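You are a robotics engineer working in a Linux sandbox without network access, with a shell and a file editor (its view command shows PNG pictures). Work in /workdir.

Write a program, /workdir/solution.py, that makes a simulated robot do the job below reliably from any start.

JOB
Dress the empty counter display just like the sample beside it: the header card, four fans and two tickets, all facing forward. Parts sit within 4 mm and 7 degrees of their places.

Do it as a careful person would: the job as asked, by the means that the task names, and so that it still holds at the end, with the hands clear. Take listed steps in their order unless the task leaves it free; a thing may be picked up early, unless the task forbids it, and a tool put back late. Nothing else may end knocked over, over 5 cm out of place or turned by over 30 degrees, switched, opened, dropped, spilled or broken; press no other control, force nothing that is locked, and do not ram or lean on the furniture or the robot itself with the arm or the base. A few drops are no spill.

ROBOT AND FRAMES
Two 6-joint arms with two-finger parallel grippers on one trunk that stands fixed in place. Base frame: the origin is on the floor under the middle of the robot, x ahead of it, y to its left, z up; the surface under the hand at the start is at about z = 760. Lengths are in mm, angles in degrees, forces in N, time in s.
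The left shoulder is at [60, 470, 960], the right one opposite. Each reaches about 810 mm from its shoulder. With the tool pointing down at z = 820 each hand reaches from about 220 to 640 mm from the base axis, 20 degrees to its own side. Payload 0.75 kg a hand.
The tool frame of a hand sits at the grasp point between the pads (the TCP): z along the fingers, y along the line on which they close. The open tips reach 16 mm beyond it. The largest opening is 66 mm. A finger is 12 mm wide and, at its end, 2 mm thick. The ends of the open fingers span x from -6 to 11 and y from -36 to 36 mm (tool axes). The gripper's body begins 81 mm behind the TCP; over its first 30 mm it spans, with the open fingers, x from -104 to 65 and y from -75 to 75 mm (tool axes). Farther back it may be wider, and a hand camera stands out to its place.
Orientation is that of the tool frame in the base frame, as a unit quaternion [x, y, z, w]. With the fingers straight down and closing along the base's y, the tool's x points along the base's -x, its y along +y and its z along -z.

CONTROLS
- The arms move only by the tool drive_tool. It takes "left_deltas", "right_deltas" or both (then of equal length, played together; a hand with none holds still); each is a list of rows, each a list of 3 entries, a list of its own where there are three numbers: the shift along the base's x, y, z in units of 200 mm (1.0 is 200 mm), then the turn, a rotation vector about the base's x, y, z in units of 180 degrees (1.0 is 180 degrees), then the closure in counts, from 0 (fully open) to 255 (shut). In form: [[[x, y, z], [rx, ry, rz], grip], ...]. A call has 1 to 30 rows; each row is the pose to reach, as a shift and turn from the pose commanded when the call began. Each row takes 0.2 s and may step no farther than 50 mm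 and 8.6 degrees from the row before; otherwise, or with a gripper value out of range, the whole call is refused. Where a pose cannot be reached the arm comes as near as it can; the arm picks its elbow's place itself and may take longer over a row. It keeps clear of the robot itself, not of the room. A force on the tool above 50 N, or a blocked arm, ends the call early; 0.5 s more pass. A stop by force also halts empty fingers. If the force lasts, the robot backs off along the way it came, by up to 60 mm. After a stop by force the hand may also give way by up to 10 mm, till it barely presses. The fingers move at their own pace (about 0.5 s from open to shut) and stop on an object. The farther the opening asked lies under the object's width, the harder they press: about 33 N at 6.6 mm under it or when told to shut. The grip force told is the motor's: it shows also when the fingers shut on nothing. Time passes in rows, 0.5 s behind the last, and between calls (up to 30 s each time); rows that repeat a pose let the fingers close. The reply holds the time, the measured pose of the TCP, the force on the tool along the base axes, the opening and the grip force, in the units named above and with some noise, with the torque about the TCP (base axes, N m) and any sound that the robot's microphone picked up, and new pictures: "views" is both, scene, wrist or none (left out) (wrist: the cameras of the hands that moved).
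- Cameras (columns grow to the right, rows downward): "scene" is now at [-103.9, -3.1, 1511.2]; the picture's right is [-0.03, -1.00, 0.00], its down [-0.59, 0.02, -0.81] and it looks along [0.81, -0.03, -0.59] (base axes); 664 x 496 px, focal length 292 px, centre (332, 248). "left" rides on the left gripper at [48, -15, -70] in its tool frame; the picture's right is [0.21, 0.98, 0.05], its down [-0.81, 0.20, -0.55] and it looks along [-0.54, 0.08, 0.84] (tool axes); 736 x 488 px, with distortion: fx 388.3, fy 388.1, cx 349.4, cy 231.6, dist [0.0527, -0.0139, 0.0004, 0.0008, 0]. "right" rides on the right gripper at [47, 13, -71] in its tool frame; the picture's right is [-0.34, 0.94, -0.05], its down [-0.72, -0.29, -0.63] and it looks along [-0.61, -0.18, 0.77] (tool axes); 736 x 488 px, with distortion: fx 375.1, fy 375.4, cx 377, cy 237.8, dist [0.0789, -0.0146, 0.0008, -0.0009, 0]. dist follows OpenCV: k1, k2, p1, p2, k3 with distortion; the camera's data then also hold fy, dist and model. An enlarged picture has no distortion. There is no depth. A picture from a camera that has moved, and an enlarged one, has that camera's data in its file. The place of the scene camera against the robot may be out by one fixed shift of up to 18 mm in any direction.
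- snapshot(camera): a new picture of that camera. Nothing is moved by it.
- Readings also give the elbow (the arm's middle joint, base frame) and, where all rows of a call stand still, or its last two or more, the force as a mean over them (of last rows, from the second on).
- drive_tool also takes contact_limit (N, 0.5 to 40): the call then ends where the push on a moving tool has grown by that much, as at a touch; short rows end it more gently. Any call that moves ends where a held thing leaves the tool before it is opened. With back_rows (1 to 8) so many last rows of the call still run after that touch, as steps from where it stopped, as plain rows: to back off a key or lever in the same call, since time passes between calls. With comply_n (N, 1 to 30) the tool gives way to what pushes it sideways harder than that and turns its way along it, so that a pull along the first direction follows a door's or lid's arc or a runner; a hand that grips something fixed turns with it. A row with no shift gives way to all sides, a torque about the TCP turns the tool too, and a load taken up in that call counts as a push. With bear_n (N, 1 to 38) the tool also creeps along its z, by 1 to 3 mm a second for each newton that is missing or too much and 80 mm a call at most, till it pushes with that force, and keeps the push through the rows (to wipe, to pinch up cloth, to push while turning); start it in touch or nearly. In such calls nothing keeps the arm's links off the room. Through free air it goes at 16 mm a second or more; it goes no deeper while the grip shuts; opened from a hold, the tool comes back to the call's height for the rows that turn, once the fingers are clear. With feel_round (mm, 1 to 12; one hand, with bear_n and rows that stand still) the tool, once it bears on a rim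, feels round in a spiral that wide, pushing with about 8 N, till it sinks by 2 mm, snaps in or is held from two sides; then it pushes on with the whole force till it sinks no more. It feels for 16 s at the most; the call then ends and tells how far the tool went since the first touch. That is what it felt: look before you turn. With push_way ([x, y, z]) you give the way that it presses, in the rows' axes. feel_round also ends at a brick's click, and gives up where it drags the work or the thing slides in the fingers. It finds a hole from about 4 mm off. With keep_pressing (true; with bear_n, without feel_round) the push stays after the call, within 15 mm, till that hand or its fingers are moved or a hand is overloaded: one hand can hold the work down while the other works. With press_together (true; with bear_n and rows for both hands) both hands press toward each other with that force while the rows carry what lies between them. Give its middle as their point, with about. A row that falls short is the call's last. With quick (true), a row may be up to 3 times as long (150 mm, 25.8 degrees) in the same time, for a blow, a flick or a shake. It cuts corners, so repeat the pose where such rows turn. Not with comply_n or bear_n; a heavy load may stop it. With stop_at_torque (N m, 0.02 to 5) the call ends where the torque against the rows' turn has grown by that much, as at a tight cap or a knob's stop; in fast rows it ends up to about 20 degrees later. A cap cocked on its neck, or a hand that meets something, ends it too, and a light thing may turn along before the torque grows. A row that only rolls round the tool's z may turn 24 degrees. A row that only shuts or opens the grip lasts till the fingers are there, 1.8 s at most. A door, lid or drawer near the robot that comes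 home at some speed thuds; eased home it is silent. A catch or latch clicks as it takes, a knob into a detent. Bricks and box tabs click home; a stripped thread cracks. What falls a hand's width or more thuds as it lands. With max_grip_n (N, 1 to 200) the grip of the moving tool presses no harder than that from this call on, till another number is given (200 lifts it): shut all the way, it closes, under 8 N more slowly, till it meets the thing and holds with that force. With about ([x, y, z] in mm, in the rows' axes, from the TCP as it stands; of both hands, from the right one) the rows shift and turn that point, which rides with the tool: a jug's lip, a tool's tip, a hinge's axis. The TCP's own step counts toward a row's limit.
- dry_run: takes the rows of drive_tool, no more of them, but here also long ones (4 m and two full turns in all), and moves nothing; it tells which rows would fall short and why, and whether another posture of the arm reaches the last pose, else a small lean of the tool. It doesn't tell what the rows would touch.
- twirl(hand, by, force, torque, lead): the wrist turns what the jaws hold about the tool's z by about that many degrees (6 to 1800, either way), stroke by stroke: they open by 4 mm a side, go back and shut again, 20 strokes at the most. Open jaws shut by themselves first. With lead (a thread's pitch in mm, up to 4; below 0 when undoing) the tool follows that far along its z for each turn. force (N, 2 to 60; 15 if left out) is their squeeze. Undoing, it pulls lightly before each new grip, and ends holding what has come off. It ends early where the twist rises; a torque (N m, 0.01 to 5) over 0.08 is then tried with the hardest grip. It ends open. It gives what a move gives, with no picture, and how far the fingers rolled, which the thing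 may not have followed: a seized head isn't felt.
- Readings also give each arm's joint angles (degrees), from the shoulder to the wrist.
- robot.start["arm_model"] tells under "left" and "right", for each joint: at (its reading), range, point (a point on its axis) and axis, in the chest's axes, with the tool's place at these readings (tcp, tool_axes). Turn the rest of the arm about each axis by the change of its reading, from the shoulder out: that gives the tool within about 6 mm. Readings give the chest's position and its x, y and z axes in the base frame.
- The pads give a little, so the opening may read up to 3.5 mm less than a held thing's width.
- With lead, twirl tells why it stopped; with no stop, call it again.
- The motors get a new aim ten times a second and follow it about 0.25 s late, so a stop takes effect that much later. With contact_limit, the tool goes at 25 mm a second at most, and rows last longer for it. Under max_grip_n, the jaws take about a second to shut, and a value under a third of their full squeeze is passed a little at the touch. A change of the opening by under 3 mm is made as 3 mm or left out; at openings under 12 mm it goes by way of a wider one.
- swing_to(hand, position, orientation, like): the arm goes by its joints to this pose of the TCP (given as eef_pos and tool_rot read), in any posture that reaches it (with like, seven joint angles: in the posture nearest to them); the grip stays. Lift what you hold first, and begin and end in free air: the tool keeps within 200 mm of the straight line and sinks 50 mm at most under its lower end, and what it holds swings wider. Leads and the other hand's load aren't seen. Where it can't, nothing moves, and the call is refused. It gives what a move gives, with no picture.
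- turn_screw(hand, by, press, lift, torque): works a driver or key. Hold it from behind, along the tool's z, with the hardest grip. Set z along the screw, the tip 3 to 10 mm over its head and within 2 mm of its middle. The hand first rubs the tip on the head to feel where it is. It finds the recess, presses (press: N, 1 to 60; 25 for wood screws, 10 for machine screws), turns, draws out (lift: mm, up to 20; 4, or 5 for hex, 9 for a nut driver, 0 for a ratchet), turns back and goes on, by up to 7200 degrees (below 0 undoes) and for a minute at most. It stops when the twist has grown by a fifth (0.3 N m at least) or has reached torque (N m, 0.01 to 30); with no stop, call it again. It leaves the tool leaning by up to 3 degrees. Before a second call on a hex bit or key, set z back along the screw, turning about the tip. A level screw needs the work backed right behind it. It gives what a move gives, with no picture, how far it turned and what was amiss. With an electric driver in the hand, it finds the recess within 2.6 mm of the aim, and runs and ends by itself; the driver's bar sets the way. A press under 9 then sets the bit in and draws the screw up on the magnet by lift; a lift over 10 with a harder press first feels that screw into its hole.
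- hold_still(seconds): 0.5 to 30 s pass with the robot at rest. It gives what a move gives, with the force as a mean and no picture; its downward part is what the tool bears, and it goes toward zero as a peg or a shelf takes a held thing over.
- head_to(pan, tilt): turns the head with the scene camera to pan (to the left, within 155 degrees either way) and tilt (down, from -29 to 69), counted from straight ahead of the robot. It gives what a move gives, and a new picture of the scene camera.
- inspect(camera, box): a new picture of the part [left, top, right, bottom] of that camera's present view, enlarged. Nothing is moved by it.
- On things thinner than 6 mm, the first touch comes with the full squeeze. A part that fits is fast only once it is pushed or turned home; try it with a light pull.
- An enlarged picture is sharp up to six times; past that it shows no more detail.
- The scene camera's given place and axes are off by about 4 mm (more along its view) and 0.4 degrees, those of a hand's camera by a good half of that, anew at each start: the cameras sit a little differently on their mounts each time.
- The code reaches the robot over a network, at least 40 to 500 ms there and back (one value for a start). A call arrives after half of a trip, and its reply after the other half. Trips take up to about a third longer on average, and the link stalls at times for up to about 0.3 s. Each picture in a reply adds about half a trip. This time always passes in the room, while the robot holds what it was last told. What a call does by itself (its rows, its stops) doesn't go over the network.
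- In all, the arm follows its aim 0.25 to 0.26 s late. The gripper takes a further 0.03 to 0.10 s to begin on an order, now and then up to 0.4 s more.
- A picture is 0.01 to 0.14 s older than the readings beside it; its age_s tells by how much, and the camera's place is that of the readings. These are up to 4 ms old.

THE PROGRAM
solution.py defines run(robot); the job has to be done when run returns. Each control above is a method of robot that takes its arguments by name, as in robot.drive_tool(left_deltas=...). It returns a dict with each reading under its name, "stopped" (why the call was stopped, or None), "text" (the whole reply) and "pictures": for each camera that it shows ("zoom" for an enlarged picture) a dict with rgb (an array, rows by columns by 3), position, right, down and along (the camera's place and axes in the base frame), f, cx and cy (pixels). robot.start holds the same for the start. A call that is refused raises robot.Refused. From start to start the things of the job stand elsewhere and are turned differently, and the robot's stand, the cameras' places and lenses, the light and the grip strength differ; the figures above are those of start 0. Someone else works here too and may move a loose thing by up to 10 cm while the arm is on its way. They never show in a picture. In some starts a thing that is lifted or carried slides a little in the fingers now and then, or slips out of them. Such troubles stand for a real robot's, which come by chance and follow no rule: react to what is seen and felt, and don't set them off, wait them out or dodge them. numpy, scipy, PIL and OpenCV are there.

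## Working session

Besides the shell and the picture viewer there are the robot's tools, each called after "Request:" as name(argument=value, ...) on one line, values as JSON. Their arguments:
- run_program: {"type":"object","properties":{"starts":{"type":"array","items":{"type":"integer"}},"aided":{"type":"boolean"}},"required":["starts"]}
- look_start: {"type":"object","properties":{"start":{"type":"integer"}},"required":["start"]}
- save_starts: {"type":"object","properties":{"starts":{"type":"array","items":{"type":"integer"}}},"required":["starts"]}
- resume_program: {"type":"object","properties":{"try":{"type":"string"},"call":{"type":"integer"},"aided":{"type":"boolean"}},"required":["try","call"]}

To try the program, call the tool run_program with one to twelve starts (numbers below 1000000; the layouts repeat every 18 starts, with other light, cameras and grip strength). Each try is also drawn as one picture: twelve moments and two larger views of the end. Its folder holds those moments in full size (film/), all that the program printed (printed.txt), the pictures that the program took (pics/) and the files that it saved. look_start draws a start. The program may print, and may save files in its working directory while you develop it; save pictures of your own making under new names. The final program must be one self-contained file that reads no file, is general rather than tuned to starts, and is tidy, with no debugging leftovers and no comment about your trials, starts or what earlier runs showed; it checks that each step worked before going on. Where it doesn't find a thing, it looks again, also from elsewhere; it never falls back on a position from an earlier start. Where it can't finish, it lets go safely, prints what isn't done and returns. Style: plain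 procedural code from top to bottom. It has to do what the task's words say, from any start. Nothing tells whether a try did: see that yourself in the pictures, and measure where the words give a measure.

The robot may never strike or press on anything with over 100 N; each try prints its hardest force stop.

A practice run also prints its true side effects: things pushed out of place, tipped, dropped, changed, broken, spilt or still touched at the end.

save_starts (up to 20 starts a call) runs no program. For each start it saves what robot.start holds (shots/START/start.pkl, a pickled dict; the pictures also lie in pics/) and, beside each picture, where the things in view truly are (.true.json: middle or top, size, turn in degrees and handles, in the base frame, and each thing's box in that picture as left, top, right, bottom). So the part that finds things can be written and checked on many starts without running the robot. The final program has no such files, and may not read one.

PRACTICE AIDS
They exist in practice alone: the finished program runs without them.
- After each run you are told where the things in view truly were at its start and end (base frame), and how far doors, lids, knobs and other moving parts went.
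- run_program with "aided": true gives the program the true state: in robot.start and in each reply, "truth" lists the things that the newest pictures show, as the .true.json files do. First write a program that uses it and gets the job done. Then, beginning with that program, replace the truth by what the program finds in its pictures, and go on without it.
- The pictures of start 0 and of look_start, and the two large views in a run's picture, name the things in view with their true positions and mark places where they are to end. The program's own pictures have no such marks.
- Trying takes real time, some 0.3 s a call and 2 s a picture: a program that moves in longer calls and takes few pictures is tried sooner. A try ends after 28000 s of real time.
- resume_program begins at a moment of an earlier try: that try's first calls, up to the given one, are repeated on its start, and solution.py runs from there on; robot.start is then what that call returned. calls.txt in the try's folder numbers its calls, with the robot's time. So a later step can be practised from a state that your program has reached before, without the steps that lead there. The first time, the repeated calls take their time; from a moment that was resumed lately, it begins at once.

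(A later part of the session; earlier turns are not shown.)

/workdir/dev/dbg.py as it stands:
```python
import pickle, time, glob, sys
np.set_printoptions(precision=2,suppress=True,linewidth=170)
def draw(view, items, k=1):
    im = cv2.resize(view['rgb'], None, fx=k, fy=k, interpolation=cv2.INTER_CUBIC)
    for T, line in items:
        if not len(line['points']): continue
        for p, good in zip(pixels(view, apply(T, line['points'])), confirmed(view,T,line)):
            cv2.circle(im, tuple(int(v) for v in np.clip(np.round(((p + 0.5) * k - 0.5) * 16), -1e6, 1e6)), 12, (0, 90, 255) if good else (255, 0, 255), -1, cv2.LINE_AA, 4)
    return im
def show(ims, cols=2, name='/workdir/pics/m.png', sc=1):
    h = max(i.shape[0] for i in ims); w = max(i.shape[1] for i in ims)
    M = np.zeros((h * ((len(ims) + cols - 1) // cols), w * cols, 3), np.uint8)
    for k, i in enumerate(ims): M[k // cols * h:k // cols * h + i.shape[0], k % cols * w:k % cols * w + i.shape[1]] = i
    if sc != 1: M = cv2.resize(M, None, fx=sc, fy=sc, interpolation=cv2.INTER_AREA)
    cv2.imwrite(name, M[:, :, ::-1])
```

```bash
cd /workdir && cat src/f_sight.py src/g_survey.py
```

```text
# ---------------------------------------------------------------- measuring things and arms by sight

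WOBBLE = {'plinth': 0.03, 'rest': 0.03, 'sample': 0.03, 'fan': 1.0, 'card': 1.5, 'ticket': 3.0}


def middle(name):
    """The middle of a thing, in its own frame."""
    blocks = np.reshape(BLOCKS[kind(name)], (-1, 3, 2))
    return (blocks.min((0, 2)) + blocks.max((0, 2))) / 2 * W['size']


def corners(name, T):
    return apply(T @ scaled(W['size']), np.concatenate([box(*block) for block in BLOCKS[kind(name)]]))


def seat(name, plinth=None):
    """The frame in which a part is to end."""
    return (W['frames']['plinth'] if plinth is None else plinth) @ shift(*SEATS[name][:3, 3] * W['size'])


def hand_view(hand):
    view = make_view(W['robot'].snapshot(camera=hand)['pictures'][hand], hand)
    W['q'][hand] = view['q'] = inverse(hand, view['read'] @ inv(W['on tool'][hand]))
    view['trim'] = view['expected trim'] = W['trim'][hand]
    view['slack'] = W['slack'][hand]
    return view


def scene_view(points, border=25):
    """An enlarged picture from the scene camera that takes in the points and a border (mm) round them."""
    wide = W['wide view']
    ahead = apply(inv(camera_frame(wide)), points)
    uv = pixels(wide, ahead)
    span = np.ptp(uv, axis=0) + 2 * border * wide['f'] / ahead[:, 2].min()
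    half = wide['size'] / 2 * np.clip((span / wide['size']).max(), 1 / 6, 0.9)
    centre = np.clip((uv.min(0) + uv.max(0)) / 2, half, wide['size'] - half)
    area = [int(v) for v in np.r_[centre - half, centre + half]]
    return make_view(W['robot'].inspect(camera='scene', box=area)['pictures']['zoom'], 'scene')


def camera_frame(view):
    """Where a view's camera truly was."""
    camera = view['camera']
    on_mount = twist(W['mount'][camera])
    if camera == 'scene':
        return view['read'] @ on_mount
    return forward(camera, view['q'] + W['offset'][camera] + view['trim']) @ W['on tool'][camera] @ on_mount


def in_view(view, name):
    return inv(camera_frame(view)) @ W['frames'][name] @ scaled(W['size'])


def outlines(view, names, margin=0):
    """The outlines of the named things, as far as other things and the hands leave them in sight."""
    bodies = {name: (W['shapes'][name], in_view(view, name)) for name in W['frames']}
    for hand in HANDS:
        T = inv(W['on tool'][hand] @ twist(W['mount'][hand])) if hand == view['camera'] else inv(camera_frame(view)) @ tool(hand)
        bodies[hand] = (gripper_shape(W['reading'][hand + '_grip_width']), T)
    lines = {name: outline(view, *bodies[name], [body for key, body in bodies.items() if key != name], margin=margin)
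             for name in names}
    return {name: line for name, line in lines.items() if len(line['points']) >= 6}


def align(view, names, reach, rolls=(0,), nearer=(0,)):
    """Set a hand view's trim roughly: by the turn of the camera that best brings the things onto the picture."""
    camera = camera_frame(view)
    lines = [(in_view(view, name), thinned(line, 150)) for name, line in outlines(view, names, reach / 2).items()]
    if not lines:
        return
    line = {'points': np.concatenate([apply(T, line['points']) for T, line in lines]),
            'directions': np.concatenate([line['directions'] @ T[:3, :3].T for T, line in lines]),
            'steps': np.concatenate([line['steps'] for _, line in lines])}
    best = np.eye(4)
    for share, cell in ((1, 4), (0.4, 2)):
        trials = [turn('z', roll * share) @ shift(0, 0, -d * share) @ best for roll in rolls for d in nearer]
        (offset, _), best = max(((slide(view, T, line, reach * share, cell), T) for T in trials), key=lambda t: t[0][1])
        best = twist(np.degrees([0, 0, 0, -offset[1], offset[0], 0]) / (1.15 * view['f'])) @ best
    hand = view['camera']
    q = view['q'] + W['offset'][hand]
    view['trim'] = inverse(hand, camera @ inv(best) @ inv(camera) @ forward(hand, q + view['trim'])) - q


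def adjust(views, doubt, rounds=((8, 6, 4, 3), (3, 2, 2)), calibrating=False):
    """Fit the frames of things to the views, and with them each hand view's trim.

    doubt gives for each thing how far (mm) it may be from where it is thought to be, and a view's slack how
    far (degrees) its trim may be from the expected one.  When calibrating, the joints' offsets, the cameras'
    mounts, the things' size and the bench's level are fitted too.
    Returns for each view and thing which points of its outline are confirmed.
    """
    holder = {name: hand for hand, name in W['held'].items()}
    spreads = {('trim', i): [view.get('slack', 0)] * 6 for i, view in enumerate(views)}
    for name, d in doubt.items():
        wobble, angle = WOBBLE[kind(name)], np.degrees(d / max(norm(middle(name)), 60))
        if name in holder:
            spreads[name] = [d, min(d, 0.7), d, min(angle, 3), angle, min(angle, 3)]
        else:
            spreads[name] = np.array([d, d, 0.1 + wobble / 4, wobble, wobble, angle]) * (d > 0)
    known = 1.0 if calibrating else 0.0
    spreads.update({('offset', hand): np.array([1, 0.5, 0.5, 3, 3, 3]) * known for hand in HANDS})
    spreads.update({('mount', hand): [0.5 * known] * 3 + [0.1 * known] * 3 for hand in HANDS})
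    spreads.update({('mount', 'scene'): [10 * known] * 3 + [0.4 * known] * 3, 'bench': [3 * known, 10 * known]})
    spread = np.concatenate(list(spreads.values()))
    free, cuts = spread > 0, np.cumsum([len(s) for s in spreads.values()])[:-1]
    was, in_hand = dict(W['frames']), dict(W['in hand'])
    size, level, offset, mount = W['size'], W['level'], dict(W['offset']), dict(W['mount'])

    def take_on(x):
        everything = np.zeros(len(spread))
        everything[free] = x
        value = dict(zip(spreads, np.split(everything, cuts)))
        W['size'], W['level'] = size + value['bench'][0] / 100, level + value['bench'][1]
        W['offset'] = {hand: offset[hand] + np.radians(value['offset', hand]) for hand in HANDS}
        W['mount'] = {camera: mount[camera] + value['mount', camera] for camera in mount}
        for i, view in enumerate(views):
            if view['camera'] in HANDS:
                W['trim'][view['camera']] = view['trim'] = view['expected trim'] + np.radians(value['trim', i])
        for name in doubt:
            if name in holder:
                hand = holder[name]
                W['in hand'][hand] = shift(*PINCH) @ twist(value[name]) @ shift(*-PINCH) @ in_hand[hand]
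                W['frames'][name] = tool(hand) @ W['in hand'][hand]
            else:
                pivot = shift(*apply(was[name], middle(name) * (kind(name) == 'fan')))
                W['frames'][name] = shift(0, 0, W['level'] - level) @ pivot @ twist(value[name]) @ inv(pivot) @ was[name]

    def frames(x):
        take_on(x)
        cameras = [inv(camera_frame(view)) for view in views]
        things = {name: W['frames'][name] @ scaled(W['size']) for name in doubt}
        return [cameras[i] @ things[name] for i, name in lines]

    x = np.zeros(len(spread))
    x[:6 * len(views)] = np.degrees([view.get('trim', np.zeros(6)) - view.get('expected trim', 0) for view in views]).ravel()
    x = x[free]
    for reaches in rounds:
        take_on(x)
        lines = {(i, name): line for i, view in enumerate(views) for name, line in outlines(view, doubt).items()}
        if not lines:
            return {}
        x = refine([(views[i], line) for (i, _), line in lines.items()], frames, x, spread[free], reaches)
    seen = {(i, name): confirmed(views[i], T, line) for ((i, name), line), T in zip(lines.items(), frames(x))}
    snapshot_fit(views, lines, seen)  #D
    return seen


def share_seen(seen, *keys):
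    """The share of confirmed outline points, for a thing's name, a view's number or both."""
    points = [ok for pair, ok in seen.items() if all(key in pair for key in keys)]
    return np.concatenate(points).mean() if points else 0.0


# ---------------------------------------------------------------- finding the things

ON_ITS_SIDE = shift(0, 0, 24.7) @ turn('y', 86.8) @ shift(0, 0, -86.7)
ON_ITS_BACK = shift(0, 0, 23.5) @ turn('x', -81.5) @ shift(0, 0, -78)
FAN_STANCES = [ON_ITS_SIDE, ON_ITS_SIDE @ turn('z', 180), ON_ITS_BACK, ON_ITS_BACK @ turn('z', 180), np.eye(4)]
CARD_STANCES = [shift(0, 0, 9.6) @ turn('x', lean) for lean in (-1.4, 1.4)]
FACING_US = range(-135, -44, 3)
HEAD_ANGLES = ((5, 48), (-8, 56))


def part_colour(view, name, T):
    """The colour that a fan's head or a ticket's margin shows in a view, for the part at frame T."""
    ahead = inv(camera_frame(view)) @ T @ scaled(W['size'])
    if kind(name) == 'ticket':
        points = [(x, -1, z) for x in range(-19, 20, 2) for z in range(20, 40, 2)]
    else:
        x, _, z = inv(ahead)[:3, 3] - [0, 0, 145]
        points = [(28 * np.cos(a), y, 145 + 28 * np.sin(a)) for a in np.arctan2(z, x) + np.linspace(-0.6, 0.6, 7)
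                  for y in range(-10, 19, 4)]
    return colour_at(view, ahead, points)


def likeness(a, b):
    """1 for two colours of the same hue, falling toward 0."""
    one, two = (complex(*to_lab(colour)[1:]) for colour in (a, b))
    return np.exp(-(np.angle(one * two.conjugate()) / 0.7) ** 2) * min(2 * abs(one) / (abs(two) + 1), 1)


def coloured_shape(name):
    colour = W['colours'][name]
    return fan_shape(colour * 135 / (colour @ [0.3, 0.6, 0.1])) if name in FANS else ticket_shape(colour * 175 / colour.max())


def bench_views():
    return [scene_view(np.add([(250, 0, 0), (720, 0, 260), (480, -300, 0), (480, 300, 0)], [0, y, W['level']]))
            for y in (-290, 110, 510)]


def candidates(name, views, stances, yaws):
    """Where a thing may be, likeliest first, as (score, frame, size)."""
    found = []
    sizes = [W['size']] if 'plinth' in W['frames'] else np.arange(0.88, 1.15, 0.035)
    for view, stance in itertools.product(views, stances):
        for score, T, size in scan(view, camera_frame(view), W['shapes'][name], stance, W['level'], yaws, sizes):
            like = 2 * likeness(part_colour(view, name, T), W['colours'][name]) if name in FANS else 1
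            found.append((score * like, T, size))
    return sorted(found, key=lambda f: -f[0])


def find(name, views, stances=(np.eye(4),)):
    """Find a thing in the views and make sure of it in a close view of its own, which is returned."""
    for _, T, _ in candidates(name, views, stances, range(0, 360, 8) if name in FANS else FACING_US)[:3]:
        view = scene_view(corners(name, T), 45)
        score, T, size = candidates(name, [view], [shift(*-T[:2, 3], -W['level']) @ T], range(-6, 7, 2))[0]
        log('find', name, round(score, 2), T[:3, 3], round(size, 3))  #D
        if score > (0.35 if 'plinth' not in W['frames'] else 0.2):
            if 'plinth' not in W['frames']:
                W['size'] = size
            W['frames'][name] = T
            return view
    raise Setback(f'the {name} is not to be seen')


def find_near(name, view, frames, reach):
    """Find a thing within reach (mm) of one of the given frames, at the same height."""
    W['frames'][name] = frames[len(frames) // 2]
    camera, best = camera_frame(view), (0.0, None)
    for line, T in itertools.product(outlines(view, [name]).values(), frames):
        ahead = inv(camera) @ T @ scaled(W['size'])
        offset, score = slide(view, ahead, line, reach * view['f'] / ahead[2, 3], 2)
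        T = pose(T[:3, :3], on_level(view, camera, pixels(view, ahead[:3, 3]) + offset, T[2, 3]))
        like = likeness(part_colour(view, name, T), W['colours'][name]) if name in W['colours'] else 1
        best = max(best, (score * like, T), key=lambda b: b[0])
    log('near', name, round(best[0], 2))  #D
    if best[0] < 0.08:
        raise Setback(f'the {name} is not to be seen')
    W['frames'][name] = best[1]


def find_rest_under_card():
    guess = W['frames']['card'] @ shift(0, -40 * W['size'], 0)
    guess = shift(*guess[:2, 3], W['level']) @ turn('z', np.degrees(np.arctan2(guess[1, 0], guess[0, 0])))
    view = scene_view(corners('rest', guess), 45)
    find_near('rest', view, [guess @ turn('z', a) for a in range(-8, 9)], 45)
    return view


def find_on_rest(name, view):
    find_near(name, view, [W['frames']['rest'] @ shift(*np.array([x, -38.3, 9.6]) * W['size']) for x in range(-72, 73, 4)], 2.5)


def survey():
    """Find all things with the scene camera, and read from the sample which colour belongs where."""
    views = bench_views()
    close = {name: find(name, views) for name in ('plinth', 'sample')}
    for name in FANS + TICKETS:
        W['colours'][name] = part_colour(close['sample'], name, seat(name, W['frames']['sample']))
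        W['shapes'][name] = coloured_shape(name)
    close.update({name: find(name, views, FAN_STANCES[:1]) for name in FANS})
    close['card'] = find('card', views, CARD_STANCES)
    close['rest'] = find_rest_under_card()
    for name in TICKETS:
        find_on_rest(name, close['rest'])
    return list(close.values())


def aimed_at(hand, point, direction, distance, roll):
    """The tool frame from which a hand's camera looks along a direction, with a point above the fingers in its picture."""
    z = unit(direction)
    x = unit(np.cross(z, [0, 0, 1]))
    camera = pose(np.column_stack([x, np.cross(z, x), z]), point - distance * z) @ turn('z', roll) @ turn('x', -12)
    return camera @ inv(W['on tool'][hand])


def calibration_postures(hand, count=5):
    """Postures well clear of everything, as unlike as can be, that each show a thing to the hand's camera."""
    random, postures = np.random.default_rng(1), []
    for name in ['plinth', 'plinth', 'sample' if hand == 'left' else 'rest'] * 300:
        point = apply(W['frames'][name], [0, -40, 30])
        direction = spin(2, random.uniform(-0.7, 0.7)) @ unit((point - SHOULDER[hand]) * [1, 0.6, 0]) - [0, 0, random.uniform(0.7, 3)]
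        postures.append(inverse(hand, aimed_at(hand, point, direction, random.uniform(240, 380), random.uniform(-75, 75))))
    postures = np.array([q for q in postures if joint_room(q) > 12 and 0.9 < q[2] < 2.4 and np.abs(q[[3, 5]]).max() < 2])
    postures = postures[gap_to_room(arm_balls(hand, postures, hand_balls(hand)), W['frames']) > 60]
    chosen = [postures[norm(postures - postures.mean(0), axis=1).argmin()]]
    while len(chosen) < count:
        chosen.append(postures[norm((postures[:, None] - chosen) * [2, 2, 2, 1, 1.5, 1], axis=2).min(1).argmax()])
    return chosen[:1] + sorted(chosen[1:], key=lambda q: q[3] + q[5])


def calibrate(scene_views):
    """Find the offsets of the arms' joints and of the cameras' mounts from views of the things on the bench."""
    views = []
    for hand in HANDS:
        for q in calibration_postures(hand):
            travel(hand, q, 50)
            views.append(hand_view(hand))
        travel(hand, PARK[hand], 50)
    keep('cal', (views, scene_views))  #D
    fit_calibration(views, scene_views)


def fit_mount(hand, views):
    """Find where a hand's camera sits from how the open fingertips show in its pictures."""
    def frames(x):
        return [inv(W['on tool'][hand] @ twist(x))] * len(views)

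    line = outline(views[0], fingertips_shape(W['reading'][hand + '_grip_width']), inv(W['on tool'][hand]))
    start = np.zeros(6)
    start[:2] = np.median([slide(view, inv(W['on tool'][hand]), line, 24, 2)[0] for view in views], axis=0) * -95 / views[0]['f']
    W['mount'][hand] = refine([(view, line) for view in views], frames, start, [2, 2, 2.5, 0.01, 0.01, 0.01], (12, 9, 6, 4, 3, 2))
    log('mount', hand, W['mount'][hand], np.mean([confirmed(v, frames(W['mount'][hand])[0], line) for v in views]))  #D


def fit_calibration(views, scene_views):
    for hand in HANDS:
        fit_mount(hand, [view for view in views if view['camera'] == hand])
    good = []
    for view in views:
        align(view, W['frames'], 80, range(-12, 13, 3), (-24, -8, 8, 24))
        view['slack'] = 3.0
        if share_seen(adjust([view], dict.fromkeys(W['frames'], 0), [(20, 16, 12, 9, 6, 4, 3)])) > 0.3:
            good.append(view)
        view['slack'] = SLACK_AFTER_LOOK
    adjust(good + scene_views, dict.fromkeys(W['frames'], 20), [(6, 4, 3), (3, 2, 2)], calibrating=True)
    W['trim'] = {hand: np.zeros(6) for hand in HANDS}


def wake(robot):
    W.clear()
    W.update({'robot': robot, 'size': 1.0, 'level': 760.0, 'frames': {}, 'colours': {}, 'q': {}, 'failures': Counter(),
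              'shapes': {'plinth': plinth_shape(), 'rest': rest_shape(), 'sample': sample_shape(), 'card': card_shape()},
              'mount': {camera: np.zeros(6) for camera in HANDS + ('scene',)}})
    for key, value in (('offset', np.zeros(6)), ('trim', np.zeros(6)), ('held', None), ('in hand', None), ('grip', 0),
                       ('width held', 0), ('slack', SLACK_AFTER_TRAVEL)):
        W[key] = dict.fromkeys(HANDS, value)
    note(robot.start)
    W['aim'] = dict(W['q'])
    W['lead'] = {hand: np.array([-PLAY, PLAY]) for hand in HANDS}
    W['on tool'] = {hand: inv(tool_as_read(hand)) @ make_view(robot.start['pictures'][hand], hand)['read'] for hand in HANDS}


def turn_head(pan, tilt):
    if W.get('head') != (pan, tilt):
        W['wide view'] = make_view(W['robot'].head_to(pan=pan, tilt=tilt)['pictures']['scene'], 'scene')
        W['head'] = pan, tilt
```

```bash
cd /workdir && cat src/h_plan.py dev/z_debug.py; cat dev/lg; cat dev/env.py
```

```text
# ---------------------------------------------------------------- choosing grips

SPARE_OPENING = {'card': 30.0, 'fan': 18.0, 'ticket': 16.0, 'plinth': 9.0}
SKEWS = {'card': (0, 8, -8, 16, -16, 22, -22), 'fan': (0, 12, -12, 24, -24), 'ticket': (0, 7, -7, 14, -14)}
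PLINTH_SHIFTS = ((0, 0), (-20, 0), (-42, 0), (-36, 21), (-36, -21), (-21, 36), (-21, -36), (0, 42), (0, -42))
HANDOVER_COST = 2.5
STAND_OFF, LIFT, RELEASE = 55.0, 45.0, 10.0


def grips(name):
    """The ways to hold a thing: tool frames in the thing's frame, the widths gripped and what each costs."""
    if ('grips', kind(name)) in W:
        return W['grips', kind(name)]
    ways = []
    for degrees in range(-90, 91, 15 if name == 'card' else 10):
        sin, cos = np.sin(np.radians(degrees)), np.cos(np.radians(degrees))
        if kind(name) == 'fan' and abs(degrees) <= 50:
            for k, z in itertools.product((1, -1), (60, 80, 100)):
                ways.append(((4 * k, 0, z), (k * cos, 0, sin), 1, 24, abs(z - 90) / 40))
                ways.append(((0, k, z), (0, k * cos, sin), 0, 39.8, abs(z - 90) / 40))
        elif kind(name) == 'ticket' and abs(degrees) <= 60:
            ways += [((x, 0, 32), (sin, 0, -cos), 1, 2, abs(x) / 30) for x in (-12, 0, 12) if x * degrees <= 0]
        elif name == 'card':
            places = [(x, 213) for x in (-98, -50, 0, 50, 98) if abs(degrees) <= 45 and x * degrees <= 0]
            places += [(-98 * np.sign(degrees), z) for z in (100, 140, 180, 212) if abs(degrees) >= 45]
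            ways += [((x, 0, z), (sin, 0, -cos), 1, 4, abs(x) / 100) for x, z in places]
        elif name == 'plinth' and 30 <= degrees <= 80:
            ways += [(SEATS[fan][:3, 3] + [0, 0, 17], (0, cos, -sin), 0, 51.5, abs(SEATS[fan][0, 3]) / 100) for fan in FANS]
    found = []
    for (point, along, axis, width, cost), flip in itertools.product(ways, (1, -1)):
        closing = flip * np.eye(3)[axis]
        G = pose(np.column_stack([np.cross(closing, along), closing, along]), np.array(point) * W['size']) @ shift(*-PINCH)
        if name == 'plinth' or gap_to_thing(carried(G, gripper_balls(width * W['size'] + 9)), name, np.eye(4)) > 2.5:
            found.append((G, width * W['size'], cost))
    W['grips', kind(name)] = [np.array(column) for column in zip(*found)]
    return W['grips', kind(name)]


def shortfall(value, enough, least, worst):
    """A cost that is 0 where a value is enough, grows to worst at the least that will do, and is endless below it."""
    return np.where(value < least, np.inf, worst * (np.maximum(enough - value, 0) / (enough - least)) ** 2)


def strain(hand, T, widths, spare, lift, frames):
    """For each tool frame, the cost of working there, from tight joints and narrow gaps.

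    The open hand comes and goes along its own axis; the shut one moves straight up or down by lift.
    """
    q = inverse(hand, np.stack([T, T @ shift(0, 0, -STAND_OFF), shift(0, 0, lift) @ T], 1))
    costs = shortfall(joint_room(q).min(1), 20, 2, 3) + shortfall(np.degrees(q[..., 2].min(1)), 85, 42, 4)
    for width in np.unique(widths):
        rows = np.isfinite(costs) & (widths == width)
        if rows.any():
            gaps = np.minimum(gap_to_room(arm_balls(hand, q[rows, :2], gripper_balls(width + spare)), frames).min(1),
                              gap_to_room(arm_balls(hand, q[rows, 2], gripper_balls(width)), frames))
            costs[rows] += shortfall(gaps, 14, 3, 3)
    return costs


def without(frames, name):
    return {key: T for key, T in frames.items() if key != name}


def skewed(G, degrees):
    return G @ shift(*PINCH) @ turn('x', degrees) @ shift(*-PINCH)


def pick_costs(name, hand, frames):
    """For each skew of the tool and each grip, the cost of taking a part where it is."""
    G, widths, _ = grips(name)
    return np.array([(skew / 12) ** 2 + strain(hand, frames[name] @ skewed(G, skew), widths, SPARE_OPENING[kind(name)],
                                               LIFT, without(frames, name)) for skew in SKEWS[kind(name)]])


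def put_costs(name, hand, frames, G, widths):
    """For each grip, the cost of seating a part with it."""
    return strain(hand, seat(name, frames['plinth']) @ G, widths, RELEASE, SEAT_DEPTH[kind(name)] + 14, without(frames, name))


def pair_costs(name, G, width):
    """The cost of each grip as the one that takes a part over from a hand that holds it with G."""
    others, widths, _ = grips(name)
    giver, gaps = carried(G, gripper_balls(width + 6)).astype(np.float32), np.zeros(len(others))
    for w in np.unique(widths):
        gaps[widths == w] = gap_between(carried(others[widths == w], gripper_balls(w + 6)).astype(np.float32), giver)
    return HANDOVER_COST + shortfall(gaps, 16, 4, 3) + np.maximum(others[:, :3, 2] @ G[:3, 2], 0)


def costs_to_go(name, frames, handovers):
    """For each hand and grip, the least cost of getting a part so held into its seat."""
    G, widths, costs = grips(name)
    if ('pairs', kind(name)) not in W:
        W['pairs', kind(name)] = np.array([pair_costs(name, *grip) for grip in zip(G, widths)])
    best = {hand: costs + put_costs(name, hand, frames, G, widths) for hand in HANDS}
    for _ in range(handovers):
        best = {hand: np.minimum(best[hand], costs + (W['pairs', kind(name)] + best[OTHER[hand]]).min(1)) for hand in HANDS}
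    return best


def whim(name, shape):
    """Chance costs that grow with each failed try on a part, so that the next try goes another way."""
    failures = W['failures'][name]
    return np.random.default_rng(failures).random(shape) * min(failures, 3)


def best_pick(name, frames):
    """The cheapest way to begin on a part, as (cost, hand, grip number, skew)."""
    to_go, options = costs_to_go(name, frames, 2), []
    for hand in HANDS:
        costs = pick_costs(name, hand, frames) + to_go[hand]
        costs += whim(name, costs.shape)
        k, i = np.unravel_index(costs.argmin(), costs.shape)
        options.append((costs[k, i], hand, i, SKEWS[kind(name)][k]))
    return min(options)


def best_order(names, frames):
    """The cheapest order in which to seat the named parts, tickets first, as (cost, order)."""
    @functools.cache
    def best(left):
        now = {name: seat(name, frames['plinth']) if name in names and name not in left else T for name, T in frames.items()}
        options = []
        for name in left.intersection(TICKETS) or left:
            cost, order = best(left - {name})
            options.append((cost + min(best_pick(name, now)[0], 100 + len(left)), (name,) + order))
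        return min(options, default=(0.0, ()))

    return best(frozenset(names))


def seating_costs(names, frames):
    """For each named part, a quick measure of how hard its seat is to get at."""
    bare = {name: T for name, T in frames.items() if name not in SEATS}
    full = {**bare, **{name: seat(name, frames['plinth']) for name in SEATS}}
    return np.array([min(min(put_costs(name, hand, full if name in FANS else bare, *grips(name)[:2]).min() for hand in HANDS), 40)
                     for name in names])


def better_plinth_place(names):
    """If some seats are hard to reach: (hand, grip number, frame) for drawing the plinth a little way round."""
    frames, home = W['frames'], W['plinth home']
    now = seating_costs(names, frames)
    log('seating', now)  #D
    if now.max() < 6:
        return None
    G, widths, grip_costs = grips('plinth')
    rim = np.array([(x, y, 12, 1) for x in np.linspace(-140, 140, 15) for y in np.linspace(-55, 55, 5)]) * W['size']
    others = without(frames, 'plinth')
    fixed = {name: T for name, T in others.items() if name not in SEATS}
    begin = {hand: grip_costs + strain(hand, frames['plinth'] @ G, widths, RELEASE, 0, others) for hand in HANDS}
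    best = (now.sum() - 2, None)
    for (x, y), angle in itertools.product(PLINTH_SHIFTS, (-23, -16, -8, 0, 8, 16, 23)):
        T = shift(x, y, 0) @ home @ turn('z', angle)
        balls = carried(T, rim)
        if gap_to_room(balls, fixed) < 5:
            continue
        ways = [(costs.min(), hand, costs.argmin()) for hand in HANDS
                for costs in [begin[hand] + strain(hand, T @ G, widths, RELEASE, 0, others)]]
        cost, hand, i = min(ways)
        cost = cost / 4 + sum(max(25 - gap_to_thing(balls, fan, frames[fan]), 0) / 20 for fan in FANS if fan in names)
        if cost < best[0]:
            best = min(best, (cost + seating_costs(names, {**frames, 'plinth': T}).sum(), (hand, i, T)), key=lambda b: b[0])
    return best[1]


def meeting(name, giver, G):
    """A frame of the held part in free air at which the other hand can take it with grip G, or None."""
    taker, held = OTHER[giver], inv(W['in hand'][giver])
    frames = np.tile(np.eye(4), (4000, 1, 1))
    frames[:, :3, :3] = Rotation.random(len(frames), 0).as_matrix()
    frames[:, :3, 3] = np.random.default_rng(0).uniform([240, -70, 1000], [380, 70, 1120], (len(frames), 3))
    frames = frames @ shift(*-(held[:3, 3] + G[:3, 3]) / 2)
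    to_camera = (inv(frames) @ camera_frame(W['wide view'])[:, 3])[:, :3]
    to_camera /= norm(to_camera, axis=1)[:, None]
    costs = 3 * to_camera[:, 2] ** 2 if name in FANS else 4 * (1 + to_camera[:, 1]) ** 2
    costs += 0.0 if kind(name) == 'ticket' else 0.7 * (1 - frames[:, 2, 2])
    q = {hand: inverse(hand, np.stack([frames @ grip, frames @ grip @ shift(0, 0, -STAND_OFF - 15)], 1))
         for hand, grip in ((giver, held), (taker, G))}
    for hand in HANDS:
        costs += shortfall(joint_room(q[hand]).min(1), 30, 8, 3) + shortfall(np.degrees(q[hand][:, 0, 2]), 85, 50, 3)
    costs += 0.25 * norm(q[giver][:, 0] - joints(giver), axis=1)
    for i in np.argsort(costs)[:60]:
        if np.isfinite(costs[i]) and all(gap_to_room(arm_balls(hand, q[hand][i], hand_balls(hand)), standing()).min() > 40
                                         for hand in HANDS):
            return frames[i]
    return None


import pickle, time, os, traceback
np.set_printoptions(precision=2, suppress=True, linewidth=200)
DBG = {'t0': time.time(), 'n': 0, 'log': [], 'save': True}
def log(*a):
    DBG['log'].append('%4.0f %4.0f %4.0f #%d ' % (time.time() - DBG['t0'], time.process_time(), W['reading']['clock'], DBG['n']) + ' '.join(str(x) for x in a).replace('np.float64', '').replace('np.float32', ''))
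    if DBG['save']: open('dbg.txt', 'a').write(DBG['log'][-1] + '\n')
    else: print(DBG['log'][-1])
def slim(o):
    if isinstance(o, dict): return {k: slim(v) for k, v in o.items() if k not in ('robot', 'lab', 'shapes', 'pictures') and not (isinstance(k, tuple) and k[0] == 'field')}
    if isinstance(o, (list, tuple)): return [slim(v) for v in o]
    return o
def keep(tag, data):
    if DBG['save']: pickle.dump((slim(W), slim(data)), open('k%03d_%s.pkl' % (DBG['n'], tag), 'wb'))
def draw_fit(view, items):
    im = view['rgb'].copy()
    for T, line in items:
        for p, good in zip(pixels(view, apply(T, line['points'])), confirmed(view, T, line)):
            cv2.circle(im, tuple(int(v) for v in np.clip(np.round(p * 16), -1e6, 1e6)), 12, (0, 90, 255) if good else (255, 0, 255), -1, cv2.LINE_AA, 4)
    return im
def snapshot_fit(views, lines, seen):
    log('  fit', ' '.join('%s/%s %.2f(%d)' % (views[i]['camera'][0], n[0] + n[-1], ok.mean(), len(ok)) for (i, n), ok in seen.items()) if len(set(n for _, n in seen)) < 4 else ' '.join('%.2f' % share_seen(seen, i) for i in range(len(views))))
    ims = [draw_fit(v, [(in_view(v, n), l) for (j, n), l in lines.items() if j == i]) for i, v in enumerate(views)]
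    DBG['ims'] = ims
    if DBG['save']:
        for i, im in enumerate(ims): cv2.imwrite('fit%03d_%d.jpg' % (DBG['n'], i), im[:, :, ::-1], [1, 92])
    DBG['n'] += 1
def guarded(f):
    def run(robot):
        cv2.setNumThreads(1)
        try: f(robot)
        except Exception: log(traceback.format_exc()); print('EXC')
    return run
def trace(hand, wanted, lead):
    e = forward(hand, W['q'][hand])[:3, 3] - forward(hand, wanted[-1])[:3, 3]
    if DBG['save']: open('trace.txt', 'a').write(f"{W['reading']['clock']:.0f} {hand[0]} step {np.degrees(wanted[-1]-wanted[0])} miss {np.degrees(wanted[-1]-W['q'][hand])} mm {e} w {np.degrees(lead[1]-lead[0])}\n")
def describe(name, G):
    p=apply(G,PINCH)/W['size']; z=G[:3,2]
    if name in FANS: return ('A' if abs(G[1,1])>.5 else 'B')+'%d/%d%s'%(round(p[2]),round(np.degrees(np.arcsin(z[2]))),'^' if G[2,0]>0 else 'v')
    return '%d,%d/%d%s'%(round(p[0]),round(p[2]),round(np.degrees(np.arctan2(z[0],-z[2]))),'^' if G[2,0]>0 else 'v')
#!/bin/bash
# lg run_start [grep -v pattern]
awk '/STOCK/{p=1} p' /workdir/runs/*$1/dbg.txt | cut -c11- | sed 's/  */ /g; s/\[ /[/g; s/array//g' | grep -Ev "${2:-XXXX}"
import glob,json
for f in sorted(glob.glob('/workdir/src/*.py'))+['/workdir/dev/z_debug.py','/workdir/dev/dbg.py']: exec(compile(open(f).read(),f,'exec'))
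DBG['save']=False
class _W(dict):
    def __missing__(s,k):
        if k=='failures': return Counter()
        raise KeyError(k)
W=_W()
def loadpic(path):
    d=json.load(open(path[:-4]+'.json')); d['rgb']=cv2.imread(path)[:,:,::-1]; return d
def relab(o):
    if isinstance(o,dict):
        if 'rgb' in o and 'centre' in o: o['lab']=cv2.GaussianBlur(to_lab(o['rgb']),(0,0),0.7)
    elif isinstance(o,list):
        for v in o: relab(v)
def restore(path):
    w,data=pickle.load(open(glob.glob(path)[0],'rb')); W.clear(); W.update(w); W['failures']=Counter(w.get('failures',{})); relab(data)
    W['shapes']={'plinth': plinth_shape(), 'rest': rest_shape(), 'sample': sample_shape(), 'card': card_shape()}
    for n,c in W['colours'].items(): W['shapes'][n]=coloured_shape(n)
    return data
```

```bash
cd /workdir && ls runs | tail -8; dev/lg 019_start0 'track|find|near|fit' | head -120; cat runs/019_start0/printed.txt; ls runs/019_start0 | grep -v fit | head -50
```

```text
018_start3
018_start6
019_start0
019_start1
019_start2
019_start3
019_start4
019_start6
 134 #17 STOCK {}
 134 #17 seating [40. 1.4 1.86 4.1 40. 8.01 40. ]
 134 #17 DRAG left [-21.37 -35.77 0.03 -0.01 0. 8. ]
 161 #18 before [-8.48 0.24 -6.4 0.05 -1.24 0.3 ]
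 164 #19 before [-1.58 1.72 0.91 -0.21 0.11 0.13]
 169 #19 at [0.36 -0.7 0.65 0.28 -0.02 0.01]
 170 #19 shut 47.0 47.8
 189 #25 STOCK {}
 189 #25 seating [2.39 0.43 1.48 3. 40. 2.18 5.23]
 189 #25 PICK ticket 2 10.3 right 12,32/-50^ -7
 210 #26 before [-7.78 -12.16 -22.87 -0.29 -0.71 -0.21]
 216 #27 before [-2.51 -1.22 2.26 0.24 0.26 -0.05]
 222 #27 at [0.34 -2.04 0.96 0.14 0.11 0.03]
 224 #27 shut 1.4 1.9
 226 #28 hold right ticket 2 1.2 [0.34 0.29 0.95 0.62 0.31 -0.58]
 226 #28 PASS ticket 2 9.1 12,32/-50^ -12,32/50v
 232 #29 hold right ticket 2 1.2 [-0.13 -0.01 0.27 0.11 0.89 -0.2 ]
 240 #30 before [4.43 -33.79 -7.04 -1.27 0.76 -0.89]
 243 #31 before [0. 0.99 -0.93 -0.21 0.29 -0.27]
 248 #31 at [-0.2 0.26 0.3 0.35 -0.3 0.12]
 249 #31 shut 1.2 1.9
 260 #32 hold left ticket 2 1.2 [-0.42 0.09 0.39 -0.33 -0.22 0.4 ]
 266 #32 viewpoint 3.3 [-0.61 0.36 -0.71] 266.0 19.0
 273 #33 watch [19.16 -24.89 47.66 -0.05 -5.39 0.01] [0.22 -0.32 -1.76 0.2 0.47 0.13]
 280 #34 watch [2.41 1.43 19.89 -0.12 -5.07 0.22] [-0.09 -0.05 -0.13 -0.03 0.69 -0.24]
 285 #34 line [2.23 -0.14 18.29 0.16 -5.89 0.02]
 292 #34 in [-0.64 -0.05 2.23 0.27 -0.29 -0.08]
 292 #35 watch [-1.01 0.53 1.94 0.29 0.78 0.45] [-0.02 0.05 0.14 -0.27 1.09 -0.27]
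 297 #35 down [-0.25 0.29 0.97 0.04 -0.12 0.06]
 314 #41 STOCK {'t2': ((0.4), (0.3))}
 314 #41 seating [2.39 0.43 1.49 3. 40. 2.18]
 314 #41 PICK ticket 1 6.5 right 12,32/-60v 0
 333 #42 before [8.68 1.5 -10.82 -0.73 0.97 0.63]
 337 #43 before [0.73 0.04 0.13 -0.15 0.51 -0.09]
 340 #43 at [1.08 0.08 -0.58 0.08 -0.06 -0.16]
 342 #43 shut 1.2 1.9
 344 #44 hold right ticket 1 1.2 [-0.76 0.38 0.78 -0.11 -0.24 -0.54]
 344 #44 PASS ticket 1 5.5 14,32/-60v -12,32/50^
 352 #45 hold right ticket 1 1.2 [-1.11 0.34 0.61 -3.03 0.22 -1.33]
 361 #46 before [-4.54 36.05 -12.23 0.23 -0.6 -0.11]
 364 #47 before [-2.27 -1.57 1.16 -0.32 -0.55 -0.28]
 367 #47 at [-0.17 -0.82 -0.38 -0.04 0.26 -0.12]
 369 #47 shut 1.2 1.9
 378 #48 hold left ticket 1 1.2 [0.54 0.32 0.03 -0.06 0.05 0.63]
 386 #48 viewpoint 3.5 [-0.61 0.23 -0.76] 289.0 28.0
 393 #49 watch [-2.97 0.65 65.16 -0.35 5.8 0.07] [0.5 -0.43 -3.41 -0.13 0.62 -0.21]
 400 #50 watch [-1.31 0.77 21.89 0.37 5.82 0.02] [-0.07 -0.14 0.07 -0.05 0.12 0.04]
 405 #50 line [-1.98 0.64 19.68 0.17 5.93 -0.01]
 412 #50 in [0.29 0.31 0.14 0.07 0.14 0.06]
 412 #51 watch [0.14 0.17 0.4 -0.27 0.54 0.35] [0. 0.22 0.35 -0.04 -0.44 -0.55]
 417 #51 down [0.42 -0.17 -0.51 -0.13 0.03 0.18]
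 433 #57 STOCK {'t1': ((0.5), (0.3)), 't2': ((0.4), (0.4))}
 433 #57 seating [2.4 0.44 1.49 3. 40. ]
 433 #57 DRAG left [38.97 -6.05 -0.02 -0.03 0.02 -23.55]
 451 #58 before [-9.06 4.21 -20.35 0.74 -1.02 -0.22]
 454 #59 before [-1.5 -1.35 1.37 -0.18 -0.02 0.2 ]
 460 #59 at [1.76 -1.66 0.09 0.1 0.24 -0.2 ]
 462 #59 shut 47.0 47.8
 480 #65 STOCK {'t1': ((1.8), (1.3)), 't2': ((1.0), (1.0))}
 480 #65 seating [40. 2.14 1.44 1.65 2.88]
 480 #65 DRAG left [0.53 -0.82 -0. -0.01 0. -0.44]
 497 #66 before [-9.77 8.7 -17.03 0.52 -1.26 0.22]
 502 #67 before [-0.12 0.42 0.31 -0.38 0.26 0. ]
 509 #67 at [4.15 0.16 -2.39 0.09 0.4 0.01]
 511 #67 shut 47.0 47.8
 527 #67 MISSING ['plinth', 'ticket 1', 'ticket 2']
Stopped: the plinth is not to be seen.
Not done: card, fan 1, fan 2, fan 3, fan 4.
calls.txt
dbg.txt
film
film.png
k000_cal.pkl
k017_stock.pkl
k025_stock.pkl
k032_watch.pkl
k033_watch.pkl
k034_watch.pkl
k041_stock.pkl
k048_watch.pkl
k049_watch.pkl
k050_watch.pkl
k057_stock.pkl
k065_stock.pkl
pics
printed.txt
solution.py
trace.txt
```

```bash
cd /workdir && cat src/c_edges.py
```

```text
# ---------------------------------------------------------------- matching shapes to the edges in a picture


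def to_lab(rgb):
    rgb = np.asarray(rgb, np.float32) / 255
    return cv2.cvtColor(rgb.reshape(-1, 1, 3), cv2.COLOR_RGB2Lab).reshape(rgb.shape)


def make_view(picture, camera):
    """A picture freed of distortion, with the camera's frame as it was read."""
    rgb = np.ascontiguousarray(picture['rgb'], np.uint8)
    f, centre = picture['f'], np.array([picture['cx'], picture['cy']]) - 0.5
    if picture.get('dist') is not None:
        plain = np.array([[f, 0, centre[0]], [0, f, centre[1]], [0, 0, 1]])
        lens = plain.copy()
        lens[1, 1] = picture.get('fy', f)
        maps = cv2.initUndistortRectifyMap(lens, np.asarray(picture['dist'], float), None, plain,
                                           rgb.shape[1::-1], cv2.CV_32FC1)
        rgb = cv2.remap(rgb, *maps, cv2.INTER_CUBIC, borderMode=cv2.BORDER_REPLICATE)
    axes = Rotation.from_matrix(np.column_stack([picture['right'], picture['down'], picture['along']])).as_matrix()
    return {'camera': camera, 'rgb': rgb, 'lab': cv2.GaussianBlur(to_lab(rgb), (0, 0), 0.7), 'f': f,
            'centre': centre, 'size': np.array(rgb.shape[1::-1]), 'read': pose(axes, picture['position'])}


def pixels(view, points):
    """Where points given in the camera's frame fall in the picture."""
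    return view['centre'] + view['f'] * points[..., :2] / np.maximum(points[..., 2:], 1.0)


def normals(view, T, points, directions):
    d = pixels(view, apply(T, points + 0.1 * directions)) - pixels(view, apply(T, points))
    return d[:, ::-1] * [1, -1] / (norm(d, axis=1)[:, None] + 1e-12)


def cast(bodies, rays, up):
    """Depth and rough colour seen along rays (x/z, y/z); bodies are pairs of solids and their frame in the camera."""
    depth = np.full(len(rays), np.inf)
    rgb = np.tile(np.array(BENCH_COLOUR, float), (len(rays), 1))
    directions = np.column_stack([rays, np.ones(len(rays))])
    for solids, T in bodies:
        back = inv(T)
        own_up = unit(back[:3, :3] @ up)
        for s in solids:
            corners = apply(T, s['points'])
            if corners[:, 2].max() < 1:
                continue
            near = np.arange(len(rays))
            if corners[:, 2].min() > 1:
                flat = corners[:, :2] / corners[:, 2:]
                (x0, y0), (x1, y1) = flat.min(0), flat.max(0)
                near = np.flatnonzero((rays[:, 0] >= x0) & (rays[:, 0] <= x1) & (rays[:, 1] >= y0) & (rays[:, 1] <= y1))
            if not len(near):
                continue
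            faces = s['planes'][:, :3]
            slope = directions[near] @ (faces @ back[:3, :3]).T + 1e-12
            t = -(faces @ back[:3, 3] + s['planes'][:, 3]) / slope
            entries = np.where(slope < 0, t, -np.inf)
            entry = entries.max(1)
            hit = (entry < np.where(slope > 0, t, np.inf).min(1)) & (entry > 0) & (entry < depth[near])
            light = np.clip(faces[entries.argmax(1)[hit]] @ own_up, -0.3, 1)[:, None]
            depth[near[hit]] = entry[hit]
            rgb[near[hit]] = s['colour'] + light * (s['lit'] - s['colour'])
    return depth, rgb


def outline(view, solids, T, others=(), gap=5.0, margin=0):
    """Points on those edges of a shape that should show in the view, with the change of colour across each.

    High above the bench the background is unknown; there the change is given as zero, and any edge will do.
    """
    a = np.concatenate([s['points'][s['edges'][:, 0]] for s in solids])
    b = np.concatenate([s['points'][s['edges'][:, 1]] for s in solids])
    counts = np.minimum(norm(pixels(view, apply(T, a)) - pixels(view, apply(T, b)), axis=1) / gap + 0.6, 200).astype(int)
    edge = np.repeat(np.arange(len(a)), counts)
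    along = (np.arange(len(edge)) - np.repeat(np.cumsum(counts) - counts, counts) + 0.5) / counts[edge]
    points = a[edge] + (b - a)[edge] * along[:, None]
    directions = (b - a)[edge] / norm((b - a)[edge], axis=1)[:, None]
    ahead = apply(T, points)
    uv = pixels(view, ahead)
    inside = (ahead[:, 2] > 15) & (uv > 2 - margin).all(1) & (uv < view['size'] - 3 + margin).all(1)
    points, directions, distance, uv = points[inside], directions[inside], ahead[inside, 2], uv[inside]
    if not len(points):
        return {'points': points, 'directions': directions, 'steps': points}
    across = 0.4 * normals(view, T, points, directions)
    rays = (np.concatenate([uv + across, uv - across]) - view['centre']) / view['f']
    depth, rgb = cast([(solids, T), *others], rays, view['read'][2, :3])
    sides = to_lab(np.nan_to_num(rgb)).reshape(2, -1, 3)
    steps = sides[0] - sides[1]
    unknown = np.isinf(depth).reshape(2, -1).any(0) & (apply(view['read'] @ T, points)[:, 2] > W['level'] + 70)
    shown = (~np.isnan(rgb[:, 0]).reshape(2, -1).any(0) & (unknown | (norm(steps, axis=1) > 11))
             & (np.abs(depth.reshape(2, -1).min(0) - distance) < 4 * distance / view['f'] + 0.5))
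    steps = steps * (~unknown / (norm(steps, axis=1) + 1e-6))[:, None]
    return {'points': points[shown], 'directions': directions[shown], 'steps': steps[shown]}


def thinned(line, count):
    keep = np.unique(np.linspace(0, len(line['points']) - 1, min(count, len(line['points']))).astype(int))
    return {key: values[keep] for key, values in line.items()}


def nearest_edges(view, T, line, reach):
    """For each outline point: its normal, and the weight and offset of the best like edge along it."""
    uv = pixels(view, apply(T, line['points']))
    n = normals(view, T, line['points'], line['directions'])
    offsets = np.arange(-np.ceil(2 * reach) - 2, np.ceil(2 * reach) + 3) / 2
    profile = 0
    for aside in (-1.5, 0, 1.5):
        at = ((uv + aside * n[:, ::-1] * [1, -1])[:, None] + offsets[:, None] * n[:, None]).astype(np.float32)
        profile += cv2.remap(view['lab'], at[..., 0], at[..., 1], cv2.INTER_LINEAR, borderMode=cv2.BORDER_REPLICATE) / 3
    change = profile[:, 2:] - profile[:, :-2]
    slope = np.where(line['steps'].any(1)[:, None], np.einsum('nkc,nc->nk', change, line['steps']), norm(change, axis=2) - 1.5)
    before, here, after, offsets = slope[:, :-2], slope[:, 1:-1], slope[:, 2:], offsets[2:-2]
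    weight = np.where((here >= before) & (here > after) & (here > 1.5), here / (np.abs(here) + 5), 0)
    best = np.arange(len(uv)), (weight * np.exp(-0.7 * (offsets / reach) ** 2)).argmax(1)
    peak = 0.25 * (before - after)[best] / np.minimum((before - 2 * here + after)[best], -1e-6)
    return n, weight[best], offsets[best[1]] + np.clip(peak, -0.25, 0.25)


def confirmed(view, T, line):
    """Which outline points lie on a like edge of the picture."""
    _, weight, offset = nearest_edges(view, T, line, 2)
    return (weight > 0.27) & (np.abs(offset) < 1.2)


def edge_field(view, cell):
    """The picture's colour gradients, of bounded length, and their direction without sign, in cells of so many pixels."""
    if ('field', cell) not in view:
        soft = cv2.GaussianBlur(view['lab'], (0, 0), 0.5 * cell)
        x, y = (cv2.Sobel(soft, cv2.CV_32F, k, 1 - k)[::cell, ::cell] for k in (1, 0))
        length = np.sqrt((x * x + y * y).sum(2, keepdims=True)) + 1e-6
        unsigned = 0.8 * np.dstack([(x * x - y * y).sum(2), (2 * x * y).sum(2)]) / length
        view['field', cell] = np.dstack([x, y, unsigned]) / (length + 40 / cell ** 0.5)
    return view['field', cell]


def fit_map(view, T, line, reach, cell):
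    """How well an outline fits when shifted in the picture by up to reach pixels, cell by cell."""
    field, r = edge_field(view, cell), int(np.ceil(reach / cell))
    at = np.round(pixels(view, apply(T, line['points'])) / cell).astype(int)
    x, y = normals(view, T, line['points'], line['directions']).T[..., None]
    unknown = ~line['steps'].any(1)[:, None]
    wanted = np.hstack([x * line['steps'], y * line['steps'], unknown * (x * x - y * y), unknown * 2 * x * y])
    total = np.zeros((2 * r + 1, 2 * r + 1), np.float32)
    rows, columns = field.shape[:2]
    for (u, v), gradient in zip(at.tolist(), wanted.astype(np.float32)):
        u0, u1, v0, v1 = max(u - r, 0), min(u + r + 1, columns), max(v - r, 0), min(v + r + 1, rows)
        if u0 < u1 and v0 < v1:
            total[v0 - v + r:v1 - v + r, u0 - u + r:u1 - u + r] += field[v0:v1, u0:u1] @ gradient
    return total / max(len(at), 1)


def slide(view, T, line, reach, cell):
    """The shift in the picture, within reach pixels, at which an outline fits best, and its score."""
    scores = fit_map(view, T, line, reach, cell)
    v, u = np.unravel_index(scores.argmax(), scores.shape)
    return (np.array([u, v]) - len(scores) // 2) * cell, scores.max()


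def refine(items, frames, x, spread, reaches):
    """Adjust parameters x, expected within spread of zero, till the outlines lie on the pictures' edges.

    items are pairs of a view and an outline; frames(x) gives for each the shape's frame in the camera.
    """
    x, prior = np.array(x, float), 1 / np.square(spread)
    for reach in reaches:
        now = np.array(frames(x))
        change = np.stack([(np.array(frames(x + d)) - now)[:, :3] * 1e3 for d in 1e-3 * np.eye(len(x))], -1)
        slopes, offsets, weights = [], [], []
        for (view, line), T, dT in zip(items, now, change):
            n, weight, offset = nearest_edges(view, T, line, reach)
            p = apply(T, line['points'])
            sideways = np.column_stack([n, -(n * p[:, :2]).sum(1) / p[:, 2]]) * view['f'] / p[:, 2:]
            lever = sideways[:, :, None] * np.column_stack([line['points'], np.ones(len(p))])[:, None]
            slopes.append(lever.reshape(-1, 12) @ dT.reshape(12, -1))
            offsets.append(offset)
            weights.append(weight)
        slopes, offsets, weights = np.concatenate(slopes), np.concatenate(offsets), np.concatenate(weights)
        step = np.zeros(len(x))
        for width in reach / np.arange(1.0, 5.0):
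            trust = 0.3 * weights / (1 + ((offsets - slopes @ step) / width) ** 2) ** 1.5
            information = slopes.T @ (slopes * trust[:, None]) + np.diag(prior)
            step = np.linalg.solve(information, slopes.T @ (trust * offsets) - x * prior)
        x += step
    return x


def on_level(view, camera, uv, z):
    """The point at height z that shows at a pixel."""
    ray = camera[:3, :3] @ np.r_[(uv - view['centre']) / view['f'], 1]
    return camera[:3, 3] + ray * (z - camera[2, 3]) / ray[2]


def distinct(places, count):
    """The best few of a list of (score, position, yaw, size) that differ from each other."""
    kept = []
    for place in sorted(places, key=lambda p: -p[0]):
        if len(kept) < count and all(norm(place[1] - p[1]) > 12 or abs((place[2] - p[2] + 180) % 360 - 180) > 10 for p in kept):
            kept.append(place)
    return kept


def scan(view, camera, solids, stance, level, yaws, sizes):
    """Search a view for a shape that stands on the bench in a given stance, turned by one of the yaws.

    Returns the likeliest places, each as (score, frame, size).
    """
    def seen_at(at, yaw, size):
        return inv(camera) @ shift(*at) @ turn('z', yaw) @ scaled(size) @ stance

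    def slid(line, at, yaw, size, reach, cell):
        offset, score = slide(view, seen_at(at, yaw, size), line, reach, cell)
        return score, on_level(view, camera, pixels(view, apply(inv(camera), at)) + offset, level), yaw, size

    anchors = [on_level(view, camera, np.array([u, v]), level)
               for u in range(64, view['size'][0] + 32, 120) for v in range(64, view['size'][1] + 32, 120)]
    rough, closer, places = [], [], []
    for yaw in yaws:
        line = thinned(outline(view, solids, seen_at(np.mean(anchors, axis=0), yaw, 1), margin=300), 120)
        rough += [slid(line, anchor, yaw, size, 64, 4) for anchor in anchors for size in sizes]
    for _, at, yaw, size in distinct(rough, 8):
        line = thinned(outline(view, solids, seen_at(at, yaw, size), margin=300), 200)
        for step in (2.5, 1.5, 0.8):
            trials = [(yaw + d, size + k) for d in (-step, 0, step) for k in (-step / 150, 0, step / 150)
                      if min(sizes) - 0.012 < size + k < max(sizes) + 0.012]
            score, at, yaw, size = max((slid(line, at, *trial, 16, 2) for trial in trials), key=lambda p: p[0])
        closer.append((score, at, yaw, size))
    for _, at, yaw, size in distinct(closer, 3):
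        def frames(x):
            return [seen_at(at + [x[0], x[1], 0], yaw + x[2], size + x[3] / 100)]

        line = outline(view, solids, frames(np.zeros(4))[0], margin=300)
        x = refine([(view, line)], frames, np.zeros(4), [10, 10, 5, 1], (5, 4, 3, 2, 2))
        T = frames(x)[0]
        size += x[3] / 100
        places.append((slide(view, T, line, 0, 2)[1] * confirmed(view, T, line).mean(), camera @ T @ scaled(1 / size), size))
    return places


def colour_at(view, T, points):
    """The colour of the picture at points of a shape, leaving out the paler half of them."""
    u, v = np.clip(np.round(pixels(view, apply(T, points))), 0, view['size'] - 1).astype(int).T
    strength = norm(view['lab'][v, u, 1:], axis=1)
    return np.median(view['rgb'][v, u][strength >= np.median(strength)], axis=0)
```

```bash
cd /workdir; tail -32 runs/019_start0/calls.txt | cut -c1-260; ls runs/019_start0/pics | tail -12; ls runs/019_start0/film
```

```text
205 497.4 s drive_tool
206 497.9 s snapshot
207 500.6 s drive_tool
208 502.2 s drive_tool
209 502.7 s snapshot
210 505.6 s drive_tool
211 507.2 s drive_tool
212 508.8 s drive_tool
213 510.9 s drive_tool
214 512.5 s drive_tool
215 514.1 s drive_tool
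216 515.7 s drive_tool
217 518.3 s drive_tool
218 525.3 s drive_tool
219 526.9 s drive_tool
220 527.4 s inspect
221 528.3 s inspect
222 529.3 s inspect
223 530.0 s inspect
224 530.8 s inspect
225 536.0 s inspect
226 537.6 s inspect
227 539.3 s inspect
228 542.1 s head_to
229 542.9 s inspect
230 543.8 s inspect
231 544.5 s inspect
232 545.3 s inspect
233 550.3 s inspect
234 552.0 s inspect
235 553.7 s inspect
236 556.5 s head_to
269_zoom.json
269_zoom.png
270_zoom.json
270_zoom.png
271_zoom.json
271_zoom.png
272_zoom.json
272_zoom.png
273_zoom.json
273_zoom.png
274_scene.json
274_scene.png
00_0s.png
01_32s.png
02_63s.png
03_90s.png
04_122s.png
05_161s.png
06_205s.png
07_254s.png
08_333s.png
09_393s.png
10_496s.png
11_557s.png
```

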